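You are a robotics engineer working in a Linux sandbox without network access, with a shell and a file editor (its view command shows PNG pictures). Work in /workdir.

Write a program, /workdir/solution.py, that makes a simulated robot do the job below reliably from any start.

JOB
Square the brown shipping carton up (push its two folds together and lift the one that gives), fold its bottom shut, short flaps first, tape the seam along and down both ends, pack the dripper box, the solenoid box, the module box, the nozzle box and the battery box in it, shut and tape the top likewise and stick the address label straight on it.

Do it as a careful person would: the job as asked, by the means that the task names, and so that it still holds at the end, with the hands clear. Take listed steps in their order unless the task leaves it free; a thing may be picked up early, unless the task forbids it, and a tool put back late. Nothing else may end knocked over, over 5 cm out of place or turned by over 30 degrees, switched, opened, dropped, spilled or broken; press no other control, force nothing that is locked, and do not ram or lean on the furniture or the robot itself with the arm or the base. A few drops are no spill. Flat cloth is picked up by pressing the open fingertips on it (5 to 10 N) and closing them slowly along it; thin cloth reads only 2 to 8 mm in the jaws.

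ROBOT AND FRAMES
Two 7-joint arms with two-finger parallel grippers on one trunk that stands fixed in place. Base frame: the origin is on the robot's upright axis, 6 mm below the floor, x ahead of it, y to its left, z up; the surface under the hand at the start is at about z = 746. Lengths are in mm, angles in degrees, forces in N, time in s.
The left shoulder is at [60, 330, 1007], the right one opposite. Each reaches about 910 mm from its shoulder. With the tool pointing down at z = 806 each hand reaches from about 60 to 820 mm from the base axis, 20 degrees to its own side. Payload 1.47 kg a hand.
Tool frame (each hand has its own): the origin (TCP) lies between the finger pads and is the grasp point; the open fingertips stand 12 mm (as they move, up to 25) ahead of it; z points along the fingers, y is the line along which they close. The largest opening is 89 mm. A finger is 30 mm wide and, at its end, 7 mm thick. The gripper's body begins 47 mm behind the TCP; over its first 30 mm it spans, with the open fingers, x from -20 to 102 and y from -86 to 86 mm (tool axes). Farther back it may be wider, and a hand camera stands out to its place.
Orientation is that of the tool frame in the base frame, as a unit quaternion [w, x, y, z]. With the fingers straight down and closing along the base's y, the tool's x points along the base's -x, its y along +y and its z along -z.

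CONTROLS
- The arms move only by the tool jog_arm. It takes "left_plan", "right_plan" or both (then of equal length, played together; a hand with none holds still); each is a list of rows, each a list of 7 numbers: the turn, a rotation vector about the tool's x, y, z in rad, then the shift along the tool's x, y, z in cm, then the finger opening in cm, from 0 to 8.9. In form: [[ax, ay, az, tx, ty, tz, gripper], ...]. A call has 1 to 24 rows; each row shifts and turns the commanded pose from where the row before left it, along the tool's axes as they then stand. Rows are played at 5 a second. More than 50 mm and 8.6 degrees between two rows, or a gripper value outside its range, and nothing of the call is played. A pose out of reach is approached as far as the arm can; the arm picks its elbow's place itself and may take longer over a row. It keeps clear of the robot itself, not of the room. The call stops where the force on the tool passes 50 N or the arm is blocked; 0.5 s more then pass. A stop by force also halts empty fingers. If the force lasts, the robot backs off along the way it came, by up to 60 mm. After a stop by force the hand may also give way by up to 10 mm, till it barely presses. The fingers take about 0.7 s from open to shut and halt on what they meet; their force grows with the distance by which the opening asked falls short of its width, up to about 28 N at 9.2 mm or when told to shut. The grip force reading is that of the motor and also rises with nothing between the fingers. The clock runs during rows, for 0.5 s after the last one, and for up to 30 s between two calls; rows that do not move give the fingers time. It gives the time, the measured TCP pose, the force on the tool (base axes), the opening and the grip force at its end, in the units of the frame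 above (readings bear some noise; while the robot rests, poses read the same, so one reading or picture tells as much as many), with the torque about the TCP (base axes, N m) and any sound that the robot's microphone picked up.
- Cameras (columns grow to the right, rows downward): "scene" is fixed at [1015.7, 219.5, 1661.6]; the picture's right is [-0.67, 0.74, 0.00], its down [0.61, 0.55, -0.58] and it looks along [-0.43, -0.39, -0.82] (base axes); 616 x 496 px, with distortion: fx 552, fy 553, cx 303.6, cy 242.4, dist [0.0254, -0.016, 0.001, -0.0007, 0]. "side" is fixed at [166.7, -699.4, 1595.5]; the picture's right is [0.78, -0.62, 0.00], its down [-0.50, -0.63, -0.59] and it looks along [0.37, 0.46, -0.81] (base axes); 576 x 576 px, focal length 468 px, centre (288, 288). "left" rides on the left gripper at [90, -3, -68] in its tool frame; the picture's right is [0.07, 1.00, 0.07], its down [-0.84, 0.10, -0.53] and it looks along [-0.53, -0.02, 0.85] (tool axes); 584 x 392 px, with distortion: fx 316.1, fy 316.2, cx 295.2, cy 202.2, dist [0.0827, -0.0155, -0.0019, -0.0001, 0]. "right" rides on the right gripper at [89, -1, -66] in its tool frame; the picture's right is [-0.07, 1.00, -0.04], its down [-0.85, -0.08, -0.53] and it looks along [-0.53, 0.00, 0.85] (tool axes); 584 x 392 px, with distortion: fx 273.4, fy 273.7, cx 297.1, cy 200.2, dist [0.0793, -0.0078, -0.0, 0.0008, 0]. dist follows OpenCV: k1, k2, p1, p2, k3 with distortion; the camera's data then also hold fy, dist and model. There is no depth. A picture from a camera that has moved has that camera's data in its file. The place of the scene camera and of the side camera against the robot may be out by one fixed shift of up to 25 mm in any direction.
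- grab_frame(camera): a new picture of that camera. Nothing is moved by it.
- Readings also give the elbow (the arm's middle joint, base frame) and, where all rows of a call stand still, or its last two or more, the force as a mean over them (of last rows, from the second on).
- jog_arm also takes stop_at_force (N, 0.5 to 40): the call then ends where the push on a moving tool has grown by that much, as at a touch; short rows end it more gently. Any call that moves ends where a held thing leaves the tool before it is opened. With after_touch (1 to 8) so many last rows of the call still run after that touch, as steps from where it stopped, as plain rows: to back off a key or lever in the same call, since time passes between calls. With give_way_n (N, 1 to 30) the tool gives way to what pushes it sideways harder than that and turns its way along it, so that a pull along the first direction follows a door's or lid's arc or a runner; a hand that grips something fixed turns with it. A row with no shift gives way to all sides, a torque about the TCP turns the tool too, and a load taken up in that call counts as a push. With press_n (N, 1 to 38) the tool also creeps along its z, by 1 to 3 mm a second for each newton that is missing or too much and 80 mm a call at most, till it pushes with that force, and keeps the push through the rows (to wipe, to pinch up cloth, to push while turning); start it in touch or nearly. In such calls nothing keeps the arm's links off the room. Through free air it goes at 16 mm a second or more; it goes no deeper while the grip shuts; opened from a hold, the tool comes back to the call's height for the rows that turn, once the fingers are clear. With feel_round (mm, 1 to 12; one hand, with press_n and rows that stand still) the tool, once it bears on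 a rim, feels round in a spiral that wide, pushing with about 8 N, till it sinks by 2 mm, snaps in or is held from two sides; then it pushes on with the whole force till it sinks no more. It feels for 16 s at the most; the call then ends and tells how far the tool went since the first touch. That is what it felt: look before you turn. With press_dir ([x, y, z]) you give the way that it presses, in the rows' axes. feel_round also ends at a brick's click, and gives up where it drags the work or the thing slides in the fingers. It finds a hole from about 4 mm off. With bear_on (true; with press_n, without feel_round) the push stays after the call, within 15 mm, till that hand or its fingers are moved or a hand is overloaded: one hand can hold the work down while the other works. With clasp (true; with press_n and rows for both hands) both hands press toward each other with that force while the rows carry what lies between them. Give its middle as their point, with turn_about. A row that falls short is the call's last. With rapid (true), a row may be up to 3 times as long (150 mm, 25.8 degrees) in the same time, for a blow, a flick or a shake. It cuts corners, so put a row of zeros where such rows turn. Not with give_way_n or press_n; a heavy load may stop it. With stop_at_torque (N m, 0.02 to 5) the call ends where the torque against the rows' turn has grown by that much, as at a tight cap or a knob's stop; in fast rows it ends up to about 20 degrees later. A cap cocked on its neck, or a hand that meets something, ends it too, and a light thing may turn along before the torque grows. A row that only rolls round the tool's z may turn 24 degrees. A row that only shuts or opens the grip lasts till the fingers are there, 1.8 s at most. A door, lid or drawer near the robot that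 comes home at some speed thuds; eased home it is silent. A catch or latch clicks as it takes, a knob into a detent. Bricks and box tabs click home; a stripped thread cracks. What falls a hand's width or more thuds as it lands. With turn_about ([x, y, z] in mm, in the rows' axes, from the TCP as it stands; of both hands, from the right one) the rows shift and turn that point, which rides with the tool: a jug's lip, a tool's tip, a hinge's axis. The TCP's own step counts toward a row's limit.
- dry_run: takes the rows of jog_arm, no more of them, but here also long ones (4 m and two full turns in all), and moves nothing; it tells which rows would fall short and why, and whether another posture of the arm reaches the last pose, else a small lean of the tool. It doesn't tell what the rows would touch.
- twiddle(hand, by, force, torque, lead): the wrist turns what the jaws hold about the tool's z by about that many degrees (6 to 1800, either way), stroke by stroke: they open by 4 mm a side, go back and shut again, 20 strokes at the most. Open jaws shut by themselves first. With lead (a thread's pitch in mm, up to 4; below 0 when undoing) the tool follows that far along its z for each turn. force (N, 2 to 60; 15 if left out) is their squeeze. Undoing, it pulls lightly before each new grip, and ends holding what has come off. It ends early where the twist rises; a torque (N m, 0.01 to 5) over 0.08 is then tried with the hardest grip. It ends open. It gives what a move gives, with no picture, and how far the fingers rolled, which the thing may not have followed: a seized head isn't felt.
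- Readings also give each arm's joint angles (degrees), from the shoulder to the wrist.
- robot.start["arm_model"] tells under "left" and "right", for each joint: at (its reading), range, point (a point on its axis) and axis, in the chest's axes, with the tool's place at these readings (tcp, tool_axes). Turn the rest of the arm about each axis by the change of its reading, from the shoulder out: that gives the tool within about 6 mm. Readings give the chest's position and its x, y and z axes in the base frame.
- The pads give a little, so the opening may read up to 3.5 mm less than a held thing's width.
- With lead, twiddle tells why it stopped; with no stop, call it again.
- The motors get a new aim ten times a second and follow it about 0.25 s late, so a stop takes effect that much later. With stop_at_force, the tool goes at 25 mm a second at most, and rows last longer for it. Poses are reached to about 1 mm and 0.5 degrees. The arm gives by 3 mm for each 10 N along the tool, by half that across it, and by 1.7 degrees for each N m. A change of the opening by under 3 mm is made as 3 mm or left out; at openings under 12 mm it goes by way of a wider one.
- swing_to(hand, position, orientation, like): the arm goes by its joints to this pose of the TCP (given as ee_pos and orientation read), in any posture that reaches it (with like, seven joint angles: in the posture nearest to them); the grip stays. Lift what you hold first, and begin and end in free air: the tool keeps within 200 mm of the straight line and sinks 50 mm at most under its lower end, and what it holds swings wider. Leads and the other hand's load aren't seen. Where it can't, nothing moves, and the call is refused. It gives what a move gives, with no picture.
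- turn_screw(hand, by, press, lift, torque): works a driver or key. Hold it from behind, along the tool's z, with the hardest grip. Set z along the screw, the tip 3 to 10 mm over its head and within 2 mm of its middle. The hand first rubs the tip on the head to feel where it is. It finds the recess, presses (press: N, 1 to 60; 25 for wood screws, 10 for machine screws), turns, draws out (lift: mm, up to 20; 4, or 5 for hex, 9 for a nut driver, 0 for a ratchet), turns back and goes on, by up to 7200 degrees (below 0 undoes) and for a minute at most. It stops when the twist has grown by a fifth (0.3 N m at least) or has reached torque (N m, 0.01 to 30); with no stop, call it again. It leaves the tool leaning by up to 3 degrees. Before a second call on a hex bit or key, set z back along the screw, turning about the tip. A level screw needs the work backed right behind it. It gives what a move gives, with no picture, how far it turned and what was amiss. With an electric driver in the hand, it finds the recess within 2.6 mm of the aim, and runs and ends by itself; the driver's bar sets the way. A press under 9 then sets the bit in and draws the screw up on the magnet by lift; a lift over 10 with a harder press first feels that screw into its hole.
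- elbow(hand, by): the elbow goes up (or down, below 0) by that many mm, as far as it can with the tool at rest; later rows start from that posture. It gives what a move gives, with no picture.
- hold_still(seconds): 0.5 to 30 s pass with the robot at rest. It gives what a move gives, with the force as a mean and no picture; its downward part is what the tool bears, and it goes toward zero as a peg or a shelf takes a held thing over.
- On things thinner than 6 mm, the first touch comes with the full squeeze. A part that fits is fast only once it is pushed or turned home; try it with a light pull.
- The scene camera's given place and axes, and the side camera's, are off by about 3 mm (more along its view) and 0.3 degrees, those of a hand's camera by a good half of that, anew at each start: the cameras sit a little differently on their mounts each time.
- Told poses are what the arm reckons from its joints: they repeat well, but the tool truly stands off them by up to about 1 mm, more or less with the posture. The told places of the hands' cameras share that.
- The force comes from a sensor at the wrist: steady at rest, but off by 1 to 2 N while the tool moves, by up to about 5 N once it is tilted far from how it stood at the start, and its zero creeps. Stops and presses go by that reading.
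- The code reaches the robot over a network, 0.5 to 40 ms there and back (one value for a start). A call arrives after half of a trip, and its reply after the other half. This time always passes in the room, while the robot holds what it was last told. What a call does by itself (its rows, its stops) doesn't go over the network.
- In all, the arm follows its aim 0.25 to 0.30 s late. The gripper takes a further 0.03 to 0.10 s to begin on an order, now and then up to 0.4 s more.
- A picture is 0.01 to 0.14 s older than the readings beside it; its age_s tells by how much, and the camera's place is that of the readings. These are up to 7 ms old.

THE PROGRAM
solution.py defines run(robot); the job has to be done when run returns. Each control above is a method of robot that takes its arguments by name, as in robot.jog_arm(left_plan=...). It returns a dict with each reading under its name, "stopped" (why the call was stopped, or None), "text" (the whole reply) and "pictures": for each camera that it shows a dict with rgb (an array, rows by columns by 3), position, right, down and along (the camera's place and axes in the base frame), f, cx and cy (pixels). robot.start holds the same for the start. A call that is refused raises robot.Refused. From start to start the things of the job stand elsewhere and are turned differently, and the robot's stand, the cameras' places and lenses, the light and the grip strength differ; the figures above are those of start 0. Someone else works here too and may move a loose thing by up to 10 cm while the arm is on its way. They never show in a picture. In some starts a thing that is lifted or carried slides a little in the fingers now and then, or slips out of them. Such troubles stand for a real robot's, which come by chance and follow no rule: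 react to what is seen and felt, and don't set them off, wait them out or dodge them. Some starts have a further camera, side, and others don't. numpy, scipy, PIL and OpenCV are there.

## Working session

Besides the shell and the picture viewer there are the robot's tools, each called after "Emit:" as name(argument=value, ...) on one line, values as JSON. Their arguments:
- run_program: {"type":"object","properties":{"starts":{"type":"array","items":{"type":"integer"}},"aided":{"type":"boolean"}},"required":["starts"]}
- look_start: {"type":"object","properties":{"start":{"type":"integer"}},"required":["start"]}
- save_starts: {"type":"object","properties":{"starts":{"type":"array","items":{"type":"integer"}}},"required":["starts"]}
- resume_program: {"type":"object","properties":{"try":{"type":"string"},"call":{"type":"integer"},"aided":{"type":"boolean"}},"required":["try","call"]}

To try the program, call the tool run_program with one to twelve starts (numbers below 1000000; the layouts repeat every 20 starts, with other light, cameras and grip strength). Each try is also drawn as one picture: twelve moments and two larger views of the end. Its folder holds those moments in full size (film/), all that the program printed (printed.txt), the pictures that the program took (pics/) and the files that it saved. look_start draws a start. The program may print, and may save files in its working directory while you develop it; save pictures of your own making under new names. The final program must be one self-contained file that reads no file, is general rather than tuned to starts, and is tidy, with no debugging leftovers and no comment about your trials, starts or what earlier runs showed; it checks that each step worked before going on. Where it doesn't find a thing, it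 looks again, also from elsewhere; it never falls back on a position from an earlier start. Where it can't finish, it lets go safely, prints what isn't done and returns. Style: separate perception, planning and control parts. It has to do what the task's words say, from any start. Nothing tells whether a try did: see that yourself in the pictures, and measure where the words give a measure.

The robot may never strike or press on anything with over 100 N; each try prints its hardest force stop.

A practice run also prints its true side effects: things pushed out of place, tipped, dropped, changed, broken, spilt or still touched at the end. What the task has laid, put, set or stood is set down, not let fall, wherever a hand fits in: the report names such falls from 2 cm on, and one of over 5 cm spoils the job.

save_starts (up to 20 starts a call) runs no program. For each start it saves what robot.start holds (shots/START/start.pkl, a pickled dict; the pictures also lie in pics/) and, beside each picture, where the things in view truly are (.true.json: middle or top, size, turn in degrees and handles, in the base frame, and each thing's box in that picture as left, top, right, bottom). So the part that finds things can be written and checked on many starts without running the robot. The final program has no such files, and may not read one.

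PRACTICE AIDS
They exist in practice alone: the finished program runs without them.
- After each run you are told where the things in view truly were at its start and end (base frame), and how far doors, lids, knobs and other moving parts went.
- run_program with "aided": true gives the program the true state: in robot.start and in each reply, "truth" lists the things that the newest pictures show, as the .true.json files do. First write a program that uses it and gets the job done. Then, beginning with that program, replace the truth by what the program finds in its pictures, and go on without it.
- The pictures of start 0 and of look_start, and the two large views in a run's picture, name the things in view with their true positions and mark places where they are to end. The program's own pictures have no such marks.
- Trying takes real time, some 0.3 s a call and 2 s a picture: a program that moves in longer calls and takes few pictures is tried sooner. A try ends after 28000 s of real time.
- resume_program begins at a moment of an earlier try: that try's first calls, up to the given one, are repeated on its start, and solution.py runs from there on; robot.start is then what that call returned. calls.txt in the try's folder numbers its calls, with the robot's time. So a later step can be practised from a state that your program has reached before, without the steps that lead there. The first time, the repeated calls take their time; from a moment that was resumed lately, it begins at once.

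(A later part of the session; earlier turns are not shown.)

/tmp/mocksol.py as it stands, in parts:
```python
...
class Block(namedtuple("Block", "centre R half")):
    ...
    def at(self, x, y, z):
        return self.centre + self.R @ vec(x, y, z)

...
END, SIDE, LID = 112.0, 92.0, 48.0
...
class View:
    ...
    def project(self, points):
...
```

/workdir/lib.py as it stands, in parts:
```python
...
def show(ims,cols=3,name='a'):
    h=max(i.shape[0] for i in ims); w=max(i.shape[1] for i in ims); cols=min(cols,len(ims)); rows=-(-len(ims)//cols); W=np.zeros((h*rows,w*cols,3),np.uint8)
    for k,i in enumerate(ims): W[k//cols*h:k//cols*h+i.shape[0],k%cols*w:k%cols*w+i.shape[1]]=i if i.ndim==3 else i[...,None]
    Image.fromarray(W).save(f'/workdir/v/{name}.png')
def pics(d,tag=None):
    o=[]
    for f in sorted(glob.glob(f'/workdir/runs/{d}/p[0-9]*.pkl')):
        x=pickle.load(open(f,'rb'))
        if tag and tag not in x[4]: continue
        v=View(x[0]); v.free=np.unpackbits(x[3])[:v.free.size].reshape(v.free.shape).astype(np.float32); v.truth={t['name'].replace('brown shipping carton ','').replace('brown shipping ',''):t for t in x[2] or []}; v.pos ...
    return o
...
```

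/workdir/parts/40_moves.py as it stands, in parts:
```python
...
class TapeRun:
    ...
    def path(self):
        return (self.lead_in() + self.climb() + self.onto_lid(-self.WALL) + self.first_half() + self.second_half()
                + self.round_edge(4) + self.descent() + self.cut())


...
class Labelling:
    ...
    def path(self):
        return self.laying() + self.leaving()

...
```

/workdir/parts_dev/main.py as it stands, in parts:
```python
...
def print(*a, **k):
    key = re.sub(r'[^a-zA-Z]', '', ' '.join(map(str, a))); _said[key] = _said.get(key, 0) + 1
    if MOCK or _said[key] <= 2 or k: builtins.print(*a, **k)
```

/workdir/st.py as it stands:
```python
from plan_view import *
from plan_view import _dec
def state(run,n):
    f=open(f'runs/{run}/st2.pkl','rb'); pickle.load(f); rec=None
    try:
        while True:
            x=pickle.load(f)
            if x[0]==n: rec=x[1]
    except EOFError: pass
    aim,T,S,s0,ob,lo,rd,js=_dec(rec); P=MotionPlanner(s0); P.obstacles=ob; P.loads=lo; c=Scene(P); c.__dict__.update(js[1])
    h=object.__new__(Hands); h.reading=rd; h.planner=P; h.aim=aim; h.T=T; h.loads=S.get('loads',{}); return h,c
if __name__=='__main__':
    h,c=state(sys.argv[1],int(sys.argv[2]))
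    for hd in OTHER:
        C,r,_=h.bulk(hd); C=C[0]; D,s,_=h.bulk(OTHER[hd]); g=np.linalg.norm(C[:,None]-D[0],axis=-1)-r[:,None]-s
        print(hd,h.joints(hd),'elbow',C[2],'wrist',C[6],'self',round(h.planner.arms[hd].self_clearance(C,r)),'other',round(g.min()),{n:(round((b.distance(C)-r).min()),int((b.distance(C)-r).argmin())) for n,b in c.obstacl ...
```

Emit:
run_program(starts=[66,68,62,93], aided=true)

```text
start 66: the program ran to its end; ended at 942 s after 564 calls; force stops 0; side effects: none; picture: runs/078_start66/film.png
truly, at the start (base frame, mm): brown shipping carton middle [529.0, -159.0, 743.0], turned -104.0 degrees; dripper box middle [491.0, 277.0, 761.0], turned 178.0 degrees; brown shipping carton inside top [490.0, -150.0, 835.0], turned -104.0 degrees; solenoid box middle [490.0, 43.0, 763.0], turned -84.0 degrees; module box middle [422.0, 151.0, 758.0], turned -18.0 degrees; nozzle box middle [810.0, 47.0, 756.0], turned 137.0 degrees; battery box middle [389.0, -8.0, 752.0], turned 170.0 degrees; address label middle [589.0, 67.0, 817.0], turned -92.0 degrees; label feeder middle [615.0, 66.0, 779.0], turned -92.0 degrees; brown shipping carton back bottom flap middle [397.0, -312.0, 754.0], turned to 0.0 degrees (shut 90.0, open 0.0); brown shipping carton right bottom flap middle [396.0, -333.0, 746.0], turned to -0.0 degrees (shut 90.0, open 0.0); brown shipping carton back wall middle [486.0, -334.0, 754.0], turned to 178.0 degrees (shut 90.0, open 0.0); brown shipping carton front bottom flap middle [440.0, -137.0, 743.0], turned to 0.0 degrees (shut 90.0, open 0.0); brown shipping carton left bottom flap middle [448.0, -119.0, 750.0], turned to 0.0 degrees (shut 90.0, open 0.0); brown shipping carton right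 wall middle [481.0, -354.0, 746.0], turned to 2.0 degrees (shut 90.0, open 0.0); brown shipping carton left wall middle [533.0, -139.0, 750.0], turned to 2.0 degrees (shut 90.0, open 0.0)
truly, at the end (base frame, mm): brown shipping carton middle [543.0, -220.0, 789.0], turned -85.0 degrees; dripper box middle [492.0, -162.0, 769.0], turned -85.0 degrees; brown shipping carton inside top [452.0, -228.0, 749.0], turned -85.0 degrees; solenoid box middle [409.0, -166.0, 771.0], turned 95.0 degrees; nozzle box middle [430.0, -275.0, 764.0], turned 94.0 degrees; address label middle [409.0, -230.0, 837.0], turned -175.0 degrees; brown shipping carton back top flap middle [405.0, -231.0, 835.0], turned to 90.2 degrees (shut 90.0, open 0.0); brown shipping carton left top flap middle [445.0, -162.0, 831.0], turned to 89.9 degrees (shut 90.0, open 0.0); brown shipping carton front top flap middle [497.0, -224.0, 835.0], turned to 90.2 degrees (shut 90.0, open 0.0); brown shipping carton right top flap middle [458.0, -293.0, 831.0], turned to 89.9 degrees (shut 90.0, open 0.0); brown shipping carton left wall middle [441.0, -116.0, 789.0], turned to 90.4 degrees (shut 90.0, open 0.0); brown shipping carton back wall middle [360.0, -235.0, 789.0], turned to 89.6 degrees (shut 90.0, open 0.0); brown shipping carton left bottom flap middle [445.0, -162.0, 747.0], turned to 89.7 degrees (shut 90.0, open 0.0); brown shipping carton back bottom flap middle [405.0, -231.0, 743.0], turned to 90.0 degrees (shut 90.0, open 0.0); brown shipping carton right wall middle [461.0, -339.0, 789.0], turned to 90.4 degrees (shut 90.0, open 0.0); brown shipping carton front bottom flap middle [497.0, -224.0, 743.0], turned to 90.0 degrees (shut 90.0, open 0.0)
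truly, parts that move: brown shipping carton back bottom flap turns from 90 (shut) to 0 (open) degrees: 0 at the start, -1.1 to 90.3 on the way, 90 at the end; brown shipping carton right bottom flap turns from 90 (shut) to 0 (open) degrees: -0 at the start, -0.2 to 118.5 on the way, 89.7 at the end; brown shipping carton back wall turns from 90 (shut) to 0 (open) degrees: 178 at the start, 45 to 178 on the way, 89.6 at the end; brown shipping carton front bottom flap turns from 90 (shut) to 0 (open) degrees: 0 at the start, 0 to 90.3 on the way, 90 at the end; brown shipping carton left bottom flap turns from 90 (shut) to 0 (open) degrees: 0 at the start, -0.2 to 114.7 on the way, 89.7 at the end; brown shipping carton right wall turns from 90 (shut) to 0 (open) degrees: 2 at the start, 2 to 135 on the way, 90.4 at the end; brown shipping carton left wall turns from 90 (shut) to 0 (open) degrees: 2 at the start, 2 to 135 on the way, 90.4 at the end; brown shipping carton right top flap turns from 90 (shut) to 0 (open) degrees: -0 at the start, -0.2 to 99.4 on the way, 89.9 at the end
#13 surv;   fit tube [0.87] [-12.7  15.5] [ 6.9 -5.3]
#48 squa; #63 stan; #103 fold; #172 {'heard': 'snap'}
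#193 tape; #222 turn; #251 drip;   chose way to get hol 20 
#293 sole; #321 modu; #349 nozz; #373 batt; #415 fold; #482 {'heard': 'snap'}
#503 tape; #562 stic; #564 end, real 1153s cpu 57s

start 68: the program ran to its end; ended at 935 s after 588 calls; force stops 0; side effects: none; picture: runs/078_start68/film.png
truly, at the start (base frame, mm): brown shipping carton middle [402.0, -223.0, 744.0], turned -90.0 degrees; dripper box middle [397.0, -36.0, 762.0], turned -75.0 degrees; brown shipping carton inside top [362.0, -223.0, 836.0], turned -90.0 degrees; solenoid box middle [263.0, 177.0, 764.0], turned -81.0 degrees; module box middle [379.0, 106.0, 759.0], turned 105.0 degrees; nozzle box middle [462.0, 29.0, 757.0], turned 81.0 degrees; battery box middle [359.0, 256.0, 753.0], turned -169.0 degrees; address label middle [620.0, 95.0, 818.0], turned -100.0 degrees; label feeder middle [646.0, 91.0, 780.0], turned -100.0 degrees; brown shipping carton back wall middle [401.0, -403.0, 754.0], turned to 178.0 degrees (shut 90.0, open 0.0); brown shipping carton back top flap middle [492.0, -403.0, 754.0], turned to 0.0 degrees (shut 90.0, open 0.0); brown shipping carton right wall middle [401.0, -423.0, 747.0], turned to 2.0 degrees (shut 90.0, open 0.0); brown shipping carton right top flap middle [489.0, -423.0, 747.0], turned to -0.0 degrees (shut 90.0, open 0.0); brown shipping carton back bottom flap middle [310.0, -402.0, 754.0], turned to 0.0 degrees (shut 90.0, open 0.0); brown shipping carton front top flap middle [493.0, -223.0, 744.0], turned to 0.0 degrees (shut 90.0, open 0.0); brown shipping carton left wall middle [402.0, -203.0, 751.0], turned to 2.0 degrees (shut 90.0, open 0.0)
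truly, at the end (base frame, mm): brown shipping carton middle [544.0, -224.0, 790.0], turned -79.0 degrees; dripper box middle [482.0, -166.0, 769.0], turned 100.0 degrees; brown shipping carton inside top [454.0, -241.0, 750.0], turned -79.0 degrees; solenoid box middle [516.0, -295.0, 771.0], turned -80.0 degrees; module box middle [430.0, -221.0, 766.0], turned 102.0 degrees; nozzle box middle [422.0, -313.0, 765.0], turned 100.0 degrees; battery box middle [423.0, -308.0, 790.0], turned -78.0 degrees; address label middle [407.0, -249.0, 837.0], turned -169.0 degrees; brown shipping carton left top flap middle [442.0, -176.0, 832.0], turned to 89.9 degrees (shut 90.0, open 0.0); brown shipping carton back top flap middle [408.0, -250.0, 835.0], turned to 90.2 degrees (shut 90.0, open 0.0); brown shipping carton front top flap middle [499.0, -232.0, 835.0], turned to 90.2 degrees (shut 90.0, open 0.0); brown shipping carton right top flap middle [466.0, -306.0, 832.0], turned to 89.9 degrees (shut 90.0, open 0.0); brown shipping carton left wall middle [433.0, -131.0, 790.0], turned to 89.6 degrees (shut 90.0, open 0.0); brown shipping carton back wall middle [364.0, -259.0, 790.0], turned to 90.4 degrees (shut 90.0, open 0.0); brown shipping carton left bottom flap middle [442.0, -176.0, 748.0], turned to 89.7 degrees (shut 90.0, open 0.0); brown shipping carton back bottom flap middle [408.0, -250.0, 744.0], turned to 90.0 degrees (shut 90.0, open 0.0)
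truly, parts that move: brown shipping carton back wall turns from 90 (shut) to 0 (open) degrees: 178 at the start, 45 to 178 on the way, 90.4 at the end; brown shipping carton back top flap turns from 90 (shut) to 0 (open) degrees: 0 at the start, -0.1 to 90.3 on the way, 90.2 at the end; brown shipping carton right wall turns from 90 (shut) to 0 (open) degrees: 2 at the start, 2 to 135 on the way, 89.6 at the end; brown shipping carton right top flap turns from 90 (shut) to 0 (open) degrees: -0 at the start, -0.4 to 98.9 on the way, 89.9 at the end; brown shipping carton back bottom flap turns from 90 (shut) to 0 (open) degrees: 0 at the start, -0.8 to 90.3 on the way, 90 at the end; brown shipping carton front top flap turns from 90 (shut) to 0 (open) degrees: 0 at the start, -2.9 to 90.3 on the way, 90.2 at the end; brown shipping carton left wall turns from 90 (shut) to 0 (open) degrees: 2 at the start, 2 to 135 on the way, 89.6 at the end; brown shipping carton right bottom flap turns from 90 (shut) to 0 (open) degrees: -0 at the start, -0.1 to 115.5 on the way, 89.7 at the end
#12 surv; #30 squa; #46 stan; #89 fold; #154 {'heard': 'snap'}
#158 {'stopped': 'stopped in row 15 (right hand): the held thing left the tool; the commanded pose is now the measured one', 'heard': 'thud'}
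trying again: the gun has slipped out of the fingers
#177 {'stopped': 'stopped in row 5 (right hand): the held thing left the tool; the commanded pose is now the measured one'}
trying again: the gun has slipped out of the fingers
trying again: the tape gun is not back in its place
#222 tape; #258 turn; trying again: the dripper does not come to stand where it should
trying again: the dripper does not come to stand where it should
#302 drip; #330 sole; #352 modu;   chose way to take th 6 
  chose room for the n 6 
#379 nozz; #406 batt; #446 fold; #509 {'heard': 'snap'}
#525 tape; #586 stic; #588 end, real 1162s cpu 44s

start 62: the program ran to its end; ended at 621 s after 396 calls; force stops 0; side effects: none; picture: runs/078_start62/film.png
truly, at the start (base frame, mm): brown shipping carton middle [443.0, -189.0, 732.0], turned -88.0 degrees; dripper box middle [364.0, 100.0, 750.0], turned -92.0 degrees; brown shipping carton inside top [403.0, -190.0, 824.0], turned -88.0 degrees; solenoid box middle [390.0, 282.0, 752.0], turned 84.0 degrees; module box middle [434.0, 75.0, 747.0], turned 68.0 degrees; nozzle box middle [558.0, 97.0, 745.0], turned -40.0 degrees; battery box middle [467.0, 176.0, 741.0], turned 158.0 degrees; address label middle [687.0, 145.0, 806.0], turned -102.0 degrees; brown shipping carton back top flap middle [541.0, -365.0, 742.0], turned to 0.0 degrees (shut 90.0, open 0.0); brown shipping carton front top flap middle [534.0, -185.0, 732.0], turned to 0.0 degrees (shut 90.0, open 0.0); brown shipping carton left top flap middle [529.0, -165.0, 739.0], turned to 0.0 degrees (shut 90.0, open 0.0); brown shipping carton back wall middle [450.0, -369.0, 742.0], turned to 178.0 degrees (shut 90.0, open 0.0); brown shipping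 carton left wall middle [442.0, -169.0, 739.0], turned to 2.0 degrees (shut 90.0, open 0.0); leaflet middle [834.0, -196.0, 863.0], turned -84.0 degrees; brown shipping carton back bottom flap middle [359.0, -372.0, 742.0], turned to 0.0 degrees (shut 90.0, open 0.0); red tape gun middle [585.0, -556.0, 759.0], turned 23.0 degrees
truly, at the end (base frame, mm): brown shipping carton middle [401.0, -190.0, 867.0], turned -78.0 degrees; dripper box middle [364.0, 100.0, 750.0], turned -92.0 degrees; brown shipping carton inside top [491.0, -171.0, 906.0], turned -78.0 degrees; solenoid box middle [390.0, 282.0, 752.0], turned 84.0 degrees; module box middle [434.0, 75.0, 747.0], turned 68.0 degrees; nozzle box middle [558.0, 97.0, 745.0], turned -40.0 degrees; battery box middle [467.0, 176.0, 741.0], turned 158.0 degrees; address label middle [687.0, 145.0, 806.0], turned -102.0 degrees; brown shipping carton left wall middle [468.0, -61.0, 867.0], turned to 90.0 degrees (shut 90.0, open 0.0); brown shipping carton right wall middle [514.0, -280.0, 867.0], turned to 90.0 degrees (shut 90.0, open 0.0); brown shipping carton right bottom flap middle [505.0, -235.0, 909.0], turned to 89.9 degrees (shut 90.0, open 0.0); brown shipping carton left bottom flap middle [477.0, -106.0, 909.0], turned to 89.9 degrees (shut 90.0, open 0.0); brown shipping carton front bottom flap middle [446.0, -180.0, 912.0], turned to 90.2 degrees (shut 90.0, open 0.0); brown shipping carton left top flap middle [468.0, -61.0, 779.0], turned to -0.0 degrees (shut 90.0, open 0.0); brown shipping carton back bottom flap middle [536.0, -161.0, 912.0], turned to 90.2 degrees (shut 90.0, open 0.0); brown shipping carton right top flap middle [514.0, -280.0, 779.0], turned to 0.1 degrees (shut 90.0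, open 0.0)
truly, parts that move: brown shipping carton back top flap turns from 90 (shut) to 0 (open) degrees: 0 at the start, -0.3 to 4.3 on the way, 1.7 at the end; brown shipping carton front top flap turns from 90 (shut) to 0 (open) degrees: 0 at the start, -1.1 to 1.7 on the way, -1.1 at the end; brown shipping carton left top flap turns from 90 (shut) to 0 (open) degrees: 0 at the start, 0 to 0 on the way, -0 at the end; brown shipping carton back wall turns from 90 (shut) to 0 (open) degrees: 178 at the start, 45 to 178 on the way, 90 at the end; brown shipping carton left wall turns from 90 (shut) to 0 (open) degrees: 2 at the start, 2 to 135 on the way, 90 at the end; brown shipping carton back bottom flap turns from 90 (shut) to 0 (open) degrees: 0 at the start, -1.1 to 90.3 on the way, 90.2 at the end; brown shipping carton right top flap turns from 90 (shut) to 0 (open) degrees: -0 at the start, -0 to 0.1 on the way, 0.1 at the end; brown shipping carton right bottom flap turns from 90 (shut) to 0 (open) degrees: -0 at the start, -0.1 to 114.8 on the way, 89.9 at the end
#14 surv; #33 squa; #46 stan; #86 fold;   gun [0.6 0.1 9. ]
#153 {'heard': 'snap'}
trying again: the tape does not lie along the seam and down both ends
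  fit shut [0.62, 0.62] [ 1.5 26.2] [-0.1  0.1]
  fit taped [0.85] [ -0.2 -24.2] [ 0.4 -0. ]
trying again: the tape does not lie along the seam and down both ends
  fit shut [0.61, 0.61] [ 1.2 25.9] [1.4 1.8]
  fit taped [0.85] [  1.1 -21.3] [ 0.2 -0.6]
EXC tape:2395 > insist:2065 > lay_tape:2388 Failed('the tape does not lie along the seam and down both ends') #394
#396 end, real 827s cpu 30s

start 93: the program ran to its end; ended at 1041 s after 651 calls; force stops 0; side effects: none; picture: runs/078_start93/film.png
truly, at the start (base frame, mm): brown shipping carton middle [507.0, -64.0, 751.0], turned -61.0 degrees; dripper box middle [458.0, 293.0, 767.0], turned 1.0 degrees; brown shipping carton inside top [473.0, -83.0, 842.0], turned -61.0 degrees; solenoid box middle [679.0, 89.0, 769.0], turned 4.0 degrees; module box middle [528.0, 153.0, 765.0], turned -96.0 degrees; nozzle box middle [331.0, 362.0, 763.0], turned -140.0 degrees; battery box middle [431.0, 171.0, 759.0], turned 163.0 degrees; address label middle [639.0, 326.0, 824.0], turned -93.0 degrees; brown shipping carton left bottom flap middle [421.0, -89.0, 758.0], turned to 0.0 degrees (shut 90.0, open 0.0); brown shipping carton front bottom flap middle [428.0, -109.0, 751.0], turned to 0.0 degrees (shut 90.0, open 0.0); brown shipping carton back bottom flap middle [515.0, -266.0, 761.0], turned to 0.0 degrees (shut 90.0, open 0.0); brown shipping carton left wall middle [498.0, -47.0, 758.0], turned to 2.0 degrees (shut 90.0, open 0.0); brown shipping carton right bottom flap middle [528.0, -282.0, 754.0], turned to -0.0 degrees (shut 90.0, open 0.0); brown shipping carton back wall middle [595.0, -221.0, 761.0], turned to 178.0 degrees (shut 90.0, open 0.0); brown shipping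 carton left top flap middle [574.0, -4.0, 758.0], turned to 0.0 degrees (shut 90.0, open 0.0); brown shipping carton front top flap middle [587.0, -20.0, 751.0], turned to 0.0 degrees (shut 90.0, open 0.0)
truly, at the end (base frame, mm): brown shipping carton middle [572.0, -154.0, 796.0], turned -80.0 degrees; dripper box middle [522.0, -96.0, 775.0], turned -80.0 degrees; brown shipping carton inside top [482.0, -171.0, 757.0], turned -80.0 degrees; solenoid box middle [451.0, -112.0, 777.0], turned -77.0 degrees; module box middle [544.0, -216.0, 772.0], turned -79.0 degrees; nozzle box middle [480.0, -185.0, 769.0], turned -80.0 degrees; battery box middle [481.0, -179.0, 793.0], turned 100.0 degrees; address label middle [443.0, -176.0, 844.0], turned -169.0 degrees; brown shipping carton back top flap middle [436.0, -176.0, 842.0], turned to 90.2 degrees (shut 90.0, open 0.0); brown shipping carton left top flap middle [469.0, -104.0, 838.0], turned to 89.9 degrees (shut 90.0, open 0.0); brown shipping carton front top flap middle [527.0, -162.0, 842.0], turned to 90.2 degrees (shut 90.0, open 0.0); brown shipping carton right top flap middle [494.0, -234.0, 838.0], turned to 89.9 degrees (shut 90.0, open 0.0); brown shipping carton left wall middle [461.0, -59.0, 796.0], turned to 91.0 degrees (shut 90.0, open 0.0); brown shipping carton back wall middle [391.0, -184.0, 796.0], turned to 89.0 degrees (shut 90.0, open 0.0); brown shipping carton left bottom flap middle [469.0, -104.0, 754.0], turned to 89.7 degrees (shut 90.0, open 0.0); brown shipping carton back bottom flap middle [436.0, -176.0, 751.0], turned to 90.0 degrees (shut 90.0, open 0.0)
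truly, parts that move: brown shipping carton left bottom flap turns from 90 (shut) to 0 (open) degrees: 0 at the start, -0.1 to 116.3 on the way, 89.7 at the end; brown shipping carton front bottom flap turns from 90 (shut) to 0 (open) degrees: 0 at the start, 0 to 90.3 on the way, 90 at the end; brown shipping carton back bottom flap turns from 90 (shut) to 0 (open) degrees: 0 at the start, -1 to 90.3 on the way, 90 at the end; brown shipping carton left wall turns from 90 (shut) to 0 (open) degrees: 2 at the start, 2 to 135 on the way, 91 at the end; brown shipping carton right bottom flap turns from 90 (shut) to 0 (open) degrees: -0 at the start, -0 to 114.8 on the way, 89.7 at the end; brown shipping carton back wall turns from 90 (shut) to 0 (open) degrees: 178 at the start, 45 to 178 on the way, 89 at the end; brown shipping carton left top flap turns from 90 (shut) to 0 (open) degrees: 0 at the start, 0 to 97.4 on the way, 89.9 at the end; brown shipping carton front top flap turns from 90 (shut) to 0 (open) degrees: 0 at the start, -1.6 to 90.3 on the way, 90.2 at the end
#12 surv; #31 squa; #47 stan; #89 fold; #144 {'heard': 'snap'}
  fit taped [0.62, 0.62] [ 2.4 -0.3] [ 1.3 -0. ]
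trying again: the tape does not lie along the seam and down both ends
  gun [-0.5  0.7 10.1]
#279 {'heard': 'snap'}
#297 tape; #323 turn; trying again: the fingers have come down on something at the dripper box
#361 drip; #385 sole; #408 modu; #441 nozz; #473 batt; #514 fold; #600 tape; #649 stic; #651 end, real 1311s cpu 44s
```

```bash
cd /workdir; sed -n 1,139p parts/24_carton.py | grep -v '^$' | sed -n '/^MOUTH\|^def carton_lines\|^def fit_carton\|^def rim/,$p'; cat > /tmp/a.py <<'E'
import sys; sys.path.insert(0,'/workdir')
from st import *
ims=[]
for d in ('078_start62','078_start93'):
  for v in pics(d,'tape_holds')[:3]:
    n=int(v.file.split('/p')[-1][:4]); h,c=state(d,n+1); C=c.carton; im=v.rgb.copy()
    cv2.polylines(im,[v.project(np.array([C.at(a*END,b*SIDE,LID) for a,b in ((1,1),(1,-1),(-1,-1),(-1,1))])).astype(np.int32)],True,(0,0,255),1)
    ims.append(cv2.resize(im,None,fx=.65,fy=.65,interpolation=cv2.INTER_AREA)); print(n,end=' ')
show(ims,3)
E
python3 /tmp/a.py
```

```text
MOUTH = {"mouth away": 1, "mouth near": -1}     # the carton on its side, with one end taped
def carton_edges(state, skew):
    """The edges that the erect carton shows from above, in its own frame. The lying tube is seen from its left."""
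    if state == "tube":
        segments = (rectangle(END - 2, STANDING, SIDE)
                    + pieces((-END, 133, SIDE), (-END, 133, -SIDE), (-END, -133, -SIDE), (-END, -133, SIDE)))
    elif state in MOUTH:
        segments = rectangle(END - 2, SIDE, SIDE) + MOUTH[state] * (STANDING - SIDE) * Y
    elif state == "open":
        segments = 2 * rectangle(END, SIDE, STANDING - 3) + rectangle(END - 4, SIDE - 4, STANDING - 3)
    else:
        segments = rectangle(END, SIDE, LID - 3)
        for y in (-1.3, 1.3) if state == "shut" else (-TAPE, TAPE):
            segments += pieces((-100, y, LID), (100, y, LID))
    segments = np.array(segments, float)
    segments[..., 0] += sind(skew) * segments[..., 2 if state == "tube" else 1]
    return segments
def shows_hollow(view, segments):
    """Whether the highest of some edges ring a hollow, whose walls differ in shade, rather than a plain face."""
    rim = segments[segments[:, :, 2].min(1) > segments[..., 2].max() - 1, 0]
    points = np.vstack([rim + (rim.mean(0) - rim) * share for share in np.linspace(0.15, 0.9, 6)])
    shades = view.sample(points, cv2.blur(view.tones[..., 0], (5, 5)))[view.sees(points)]
    return len(shades) > 0 and np.ptp(np.percentile(shades, (15, 85))) > 0.18
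def fit_carton(view, state, guess):
    """The erect carton, near a guess or up to a hand's length off it, and by what angle its walls are askew."""
    coarse, fine, z = Edges(view, 2.2), Edges(view, 0.8), guess.centre[2]
    def segments(x):
        return moved(carton_edges(state, x[3]), (x[0], x[1], z, x[2]))[0]
    found = []
    for reach, turn in ((24, 8), (126, 32)):
        shifts = np.arange(-reach, reach + 1, 6)
        places = np.array(list(itertools.product(shifts, shifts, [0], [0]))) + (*guess.centre, guess.yaw)
        starts = []
        for angle in range(-turn, turn + 1, 4):
            score = coarse.contrast(moved(carton_edges(state, 0), places + (0, 0, 0, angle))).sum(1)
            starts.append(vec(*places[score.argmax(), :2], guess.yaw + angle, 0))
        if state == "tube":
            starts += [start + (*heading(start[2])[:2] * -SIDE * sind(skew), 0, skew) for start in starts for skew in (-8, 8, 16, 24)]
        for edges in (coarse, fine):
            starts = [climb(lambda x: edges.contrast(segments(x)).sum(), starts, vec(3, 3, 1.5, 2), 3)[1]]
        x, y, yaw, skew = best = starts[0]
        seen = view.sees(segments(best)).all(1)
        likely = seen.mean() > 0.55 and (state != "open" or shows_hollow(view, segments(best)))
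        quality = fine.contrast(segments(best))[seen].mean() if likely else 0
        found.append((quality, (carton_at((x, y), z, yaw), skew)))
        if quality > 0.72:
            break
    quality, result = max(found, key=score_of)
    fit_carton.q = [q for q, _ in found]
    return result if quality > 0.6 else None
166 169 171 176 179 181 
```

View /workdir/v/a.png

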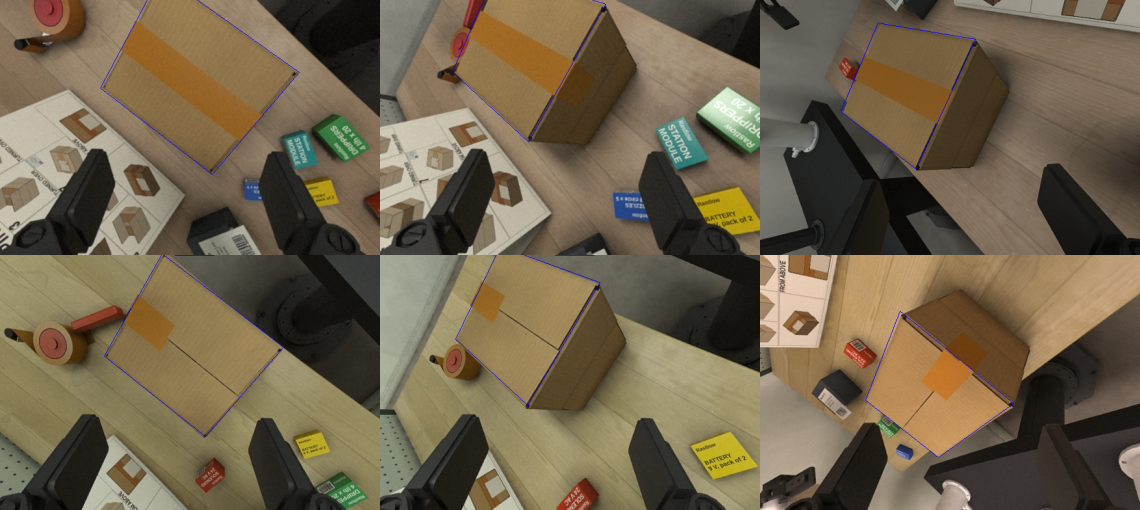

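```bash
cd /workdir && wc -l parts/*.py && cat b
```

```text
   236 parts/10_geometry.py
   102 parts/20_perception.py
   231 parts/22_things.py
   144 parts/24_carton.py
   234 parts/30_planning.py
   447 parts/40_moves.py
   213 parts/45_scene.py
   245 parts/50_control.py
   176 parts/55_lookout.py
   465 parts/60_job.py
    15 parts/70_run.py
  2508 total
#!/bin/bash
# [UNTIL=word] ./b "devfile ..." [try call]...   (several pairs: the one that matches robot.start is taken)
D=$1; shift; L=""; while [ $# -gt 1 ]; do L="$L('$1', $2), "; shift 2; done
( cat parts/*.py; echo "RESUMES = [$L]; RESUME = ('', 0); UNTIL = '$UNTIL'"; cat parts_dev/dev.py parts_dev/main.py; for f in $D; do cat parts_dev/$f.py; done ) > solution.py; python3 -m py_compile solution.py
```

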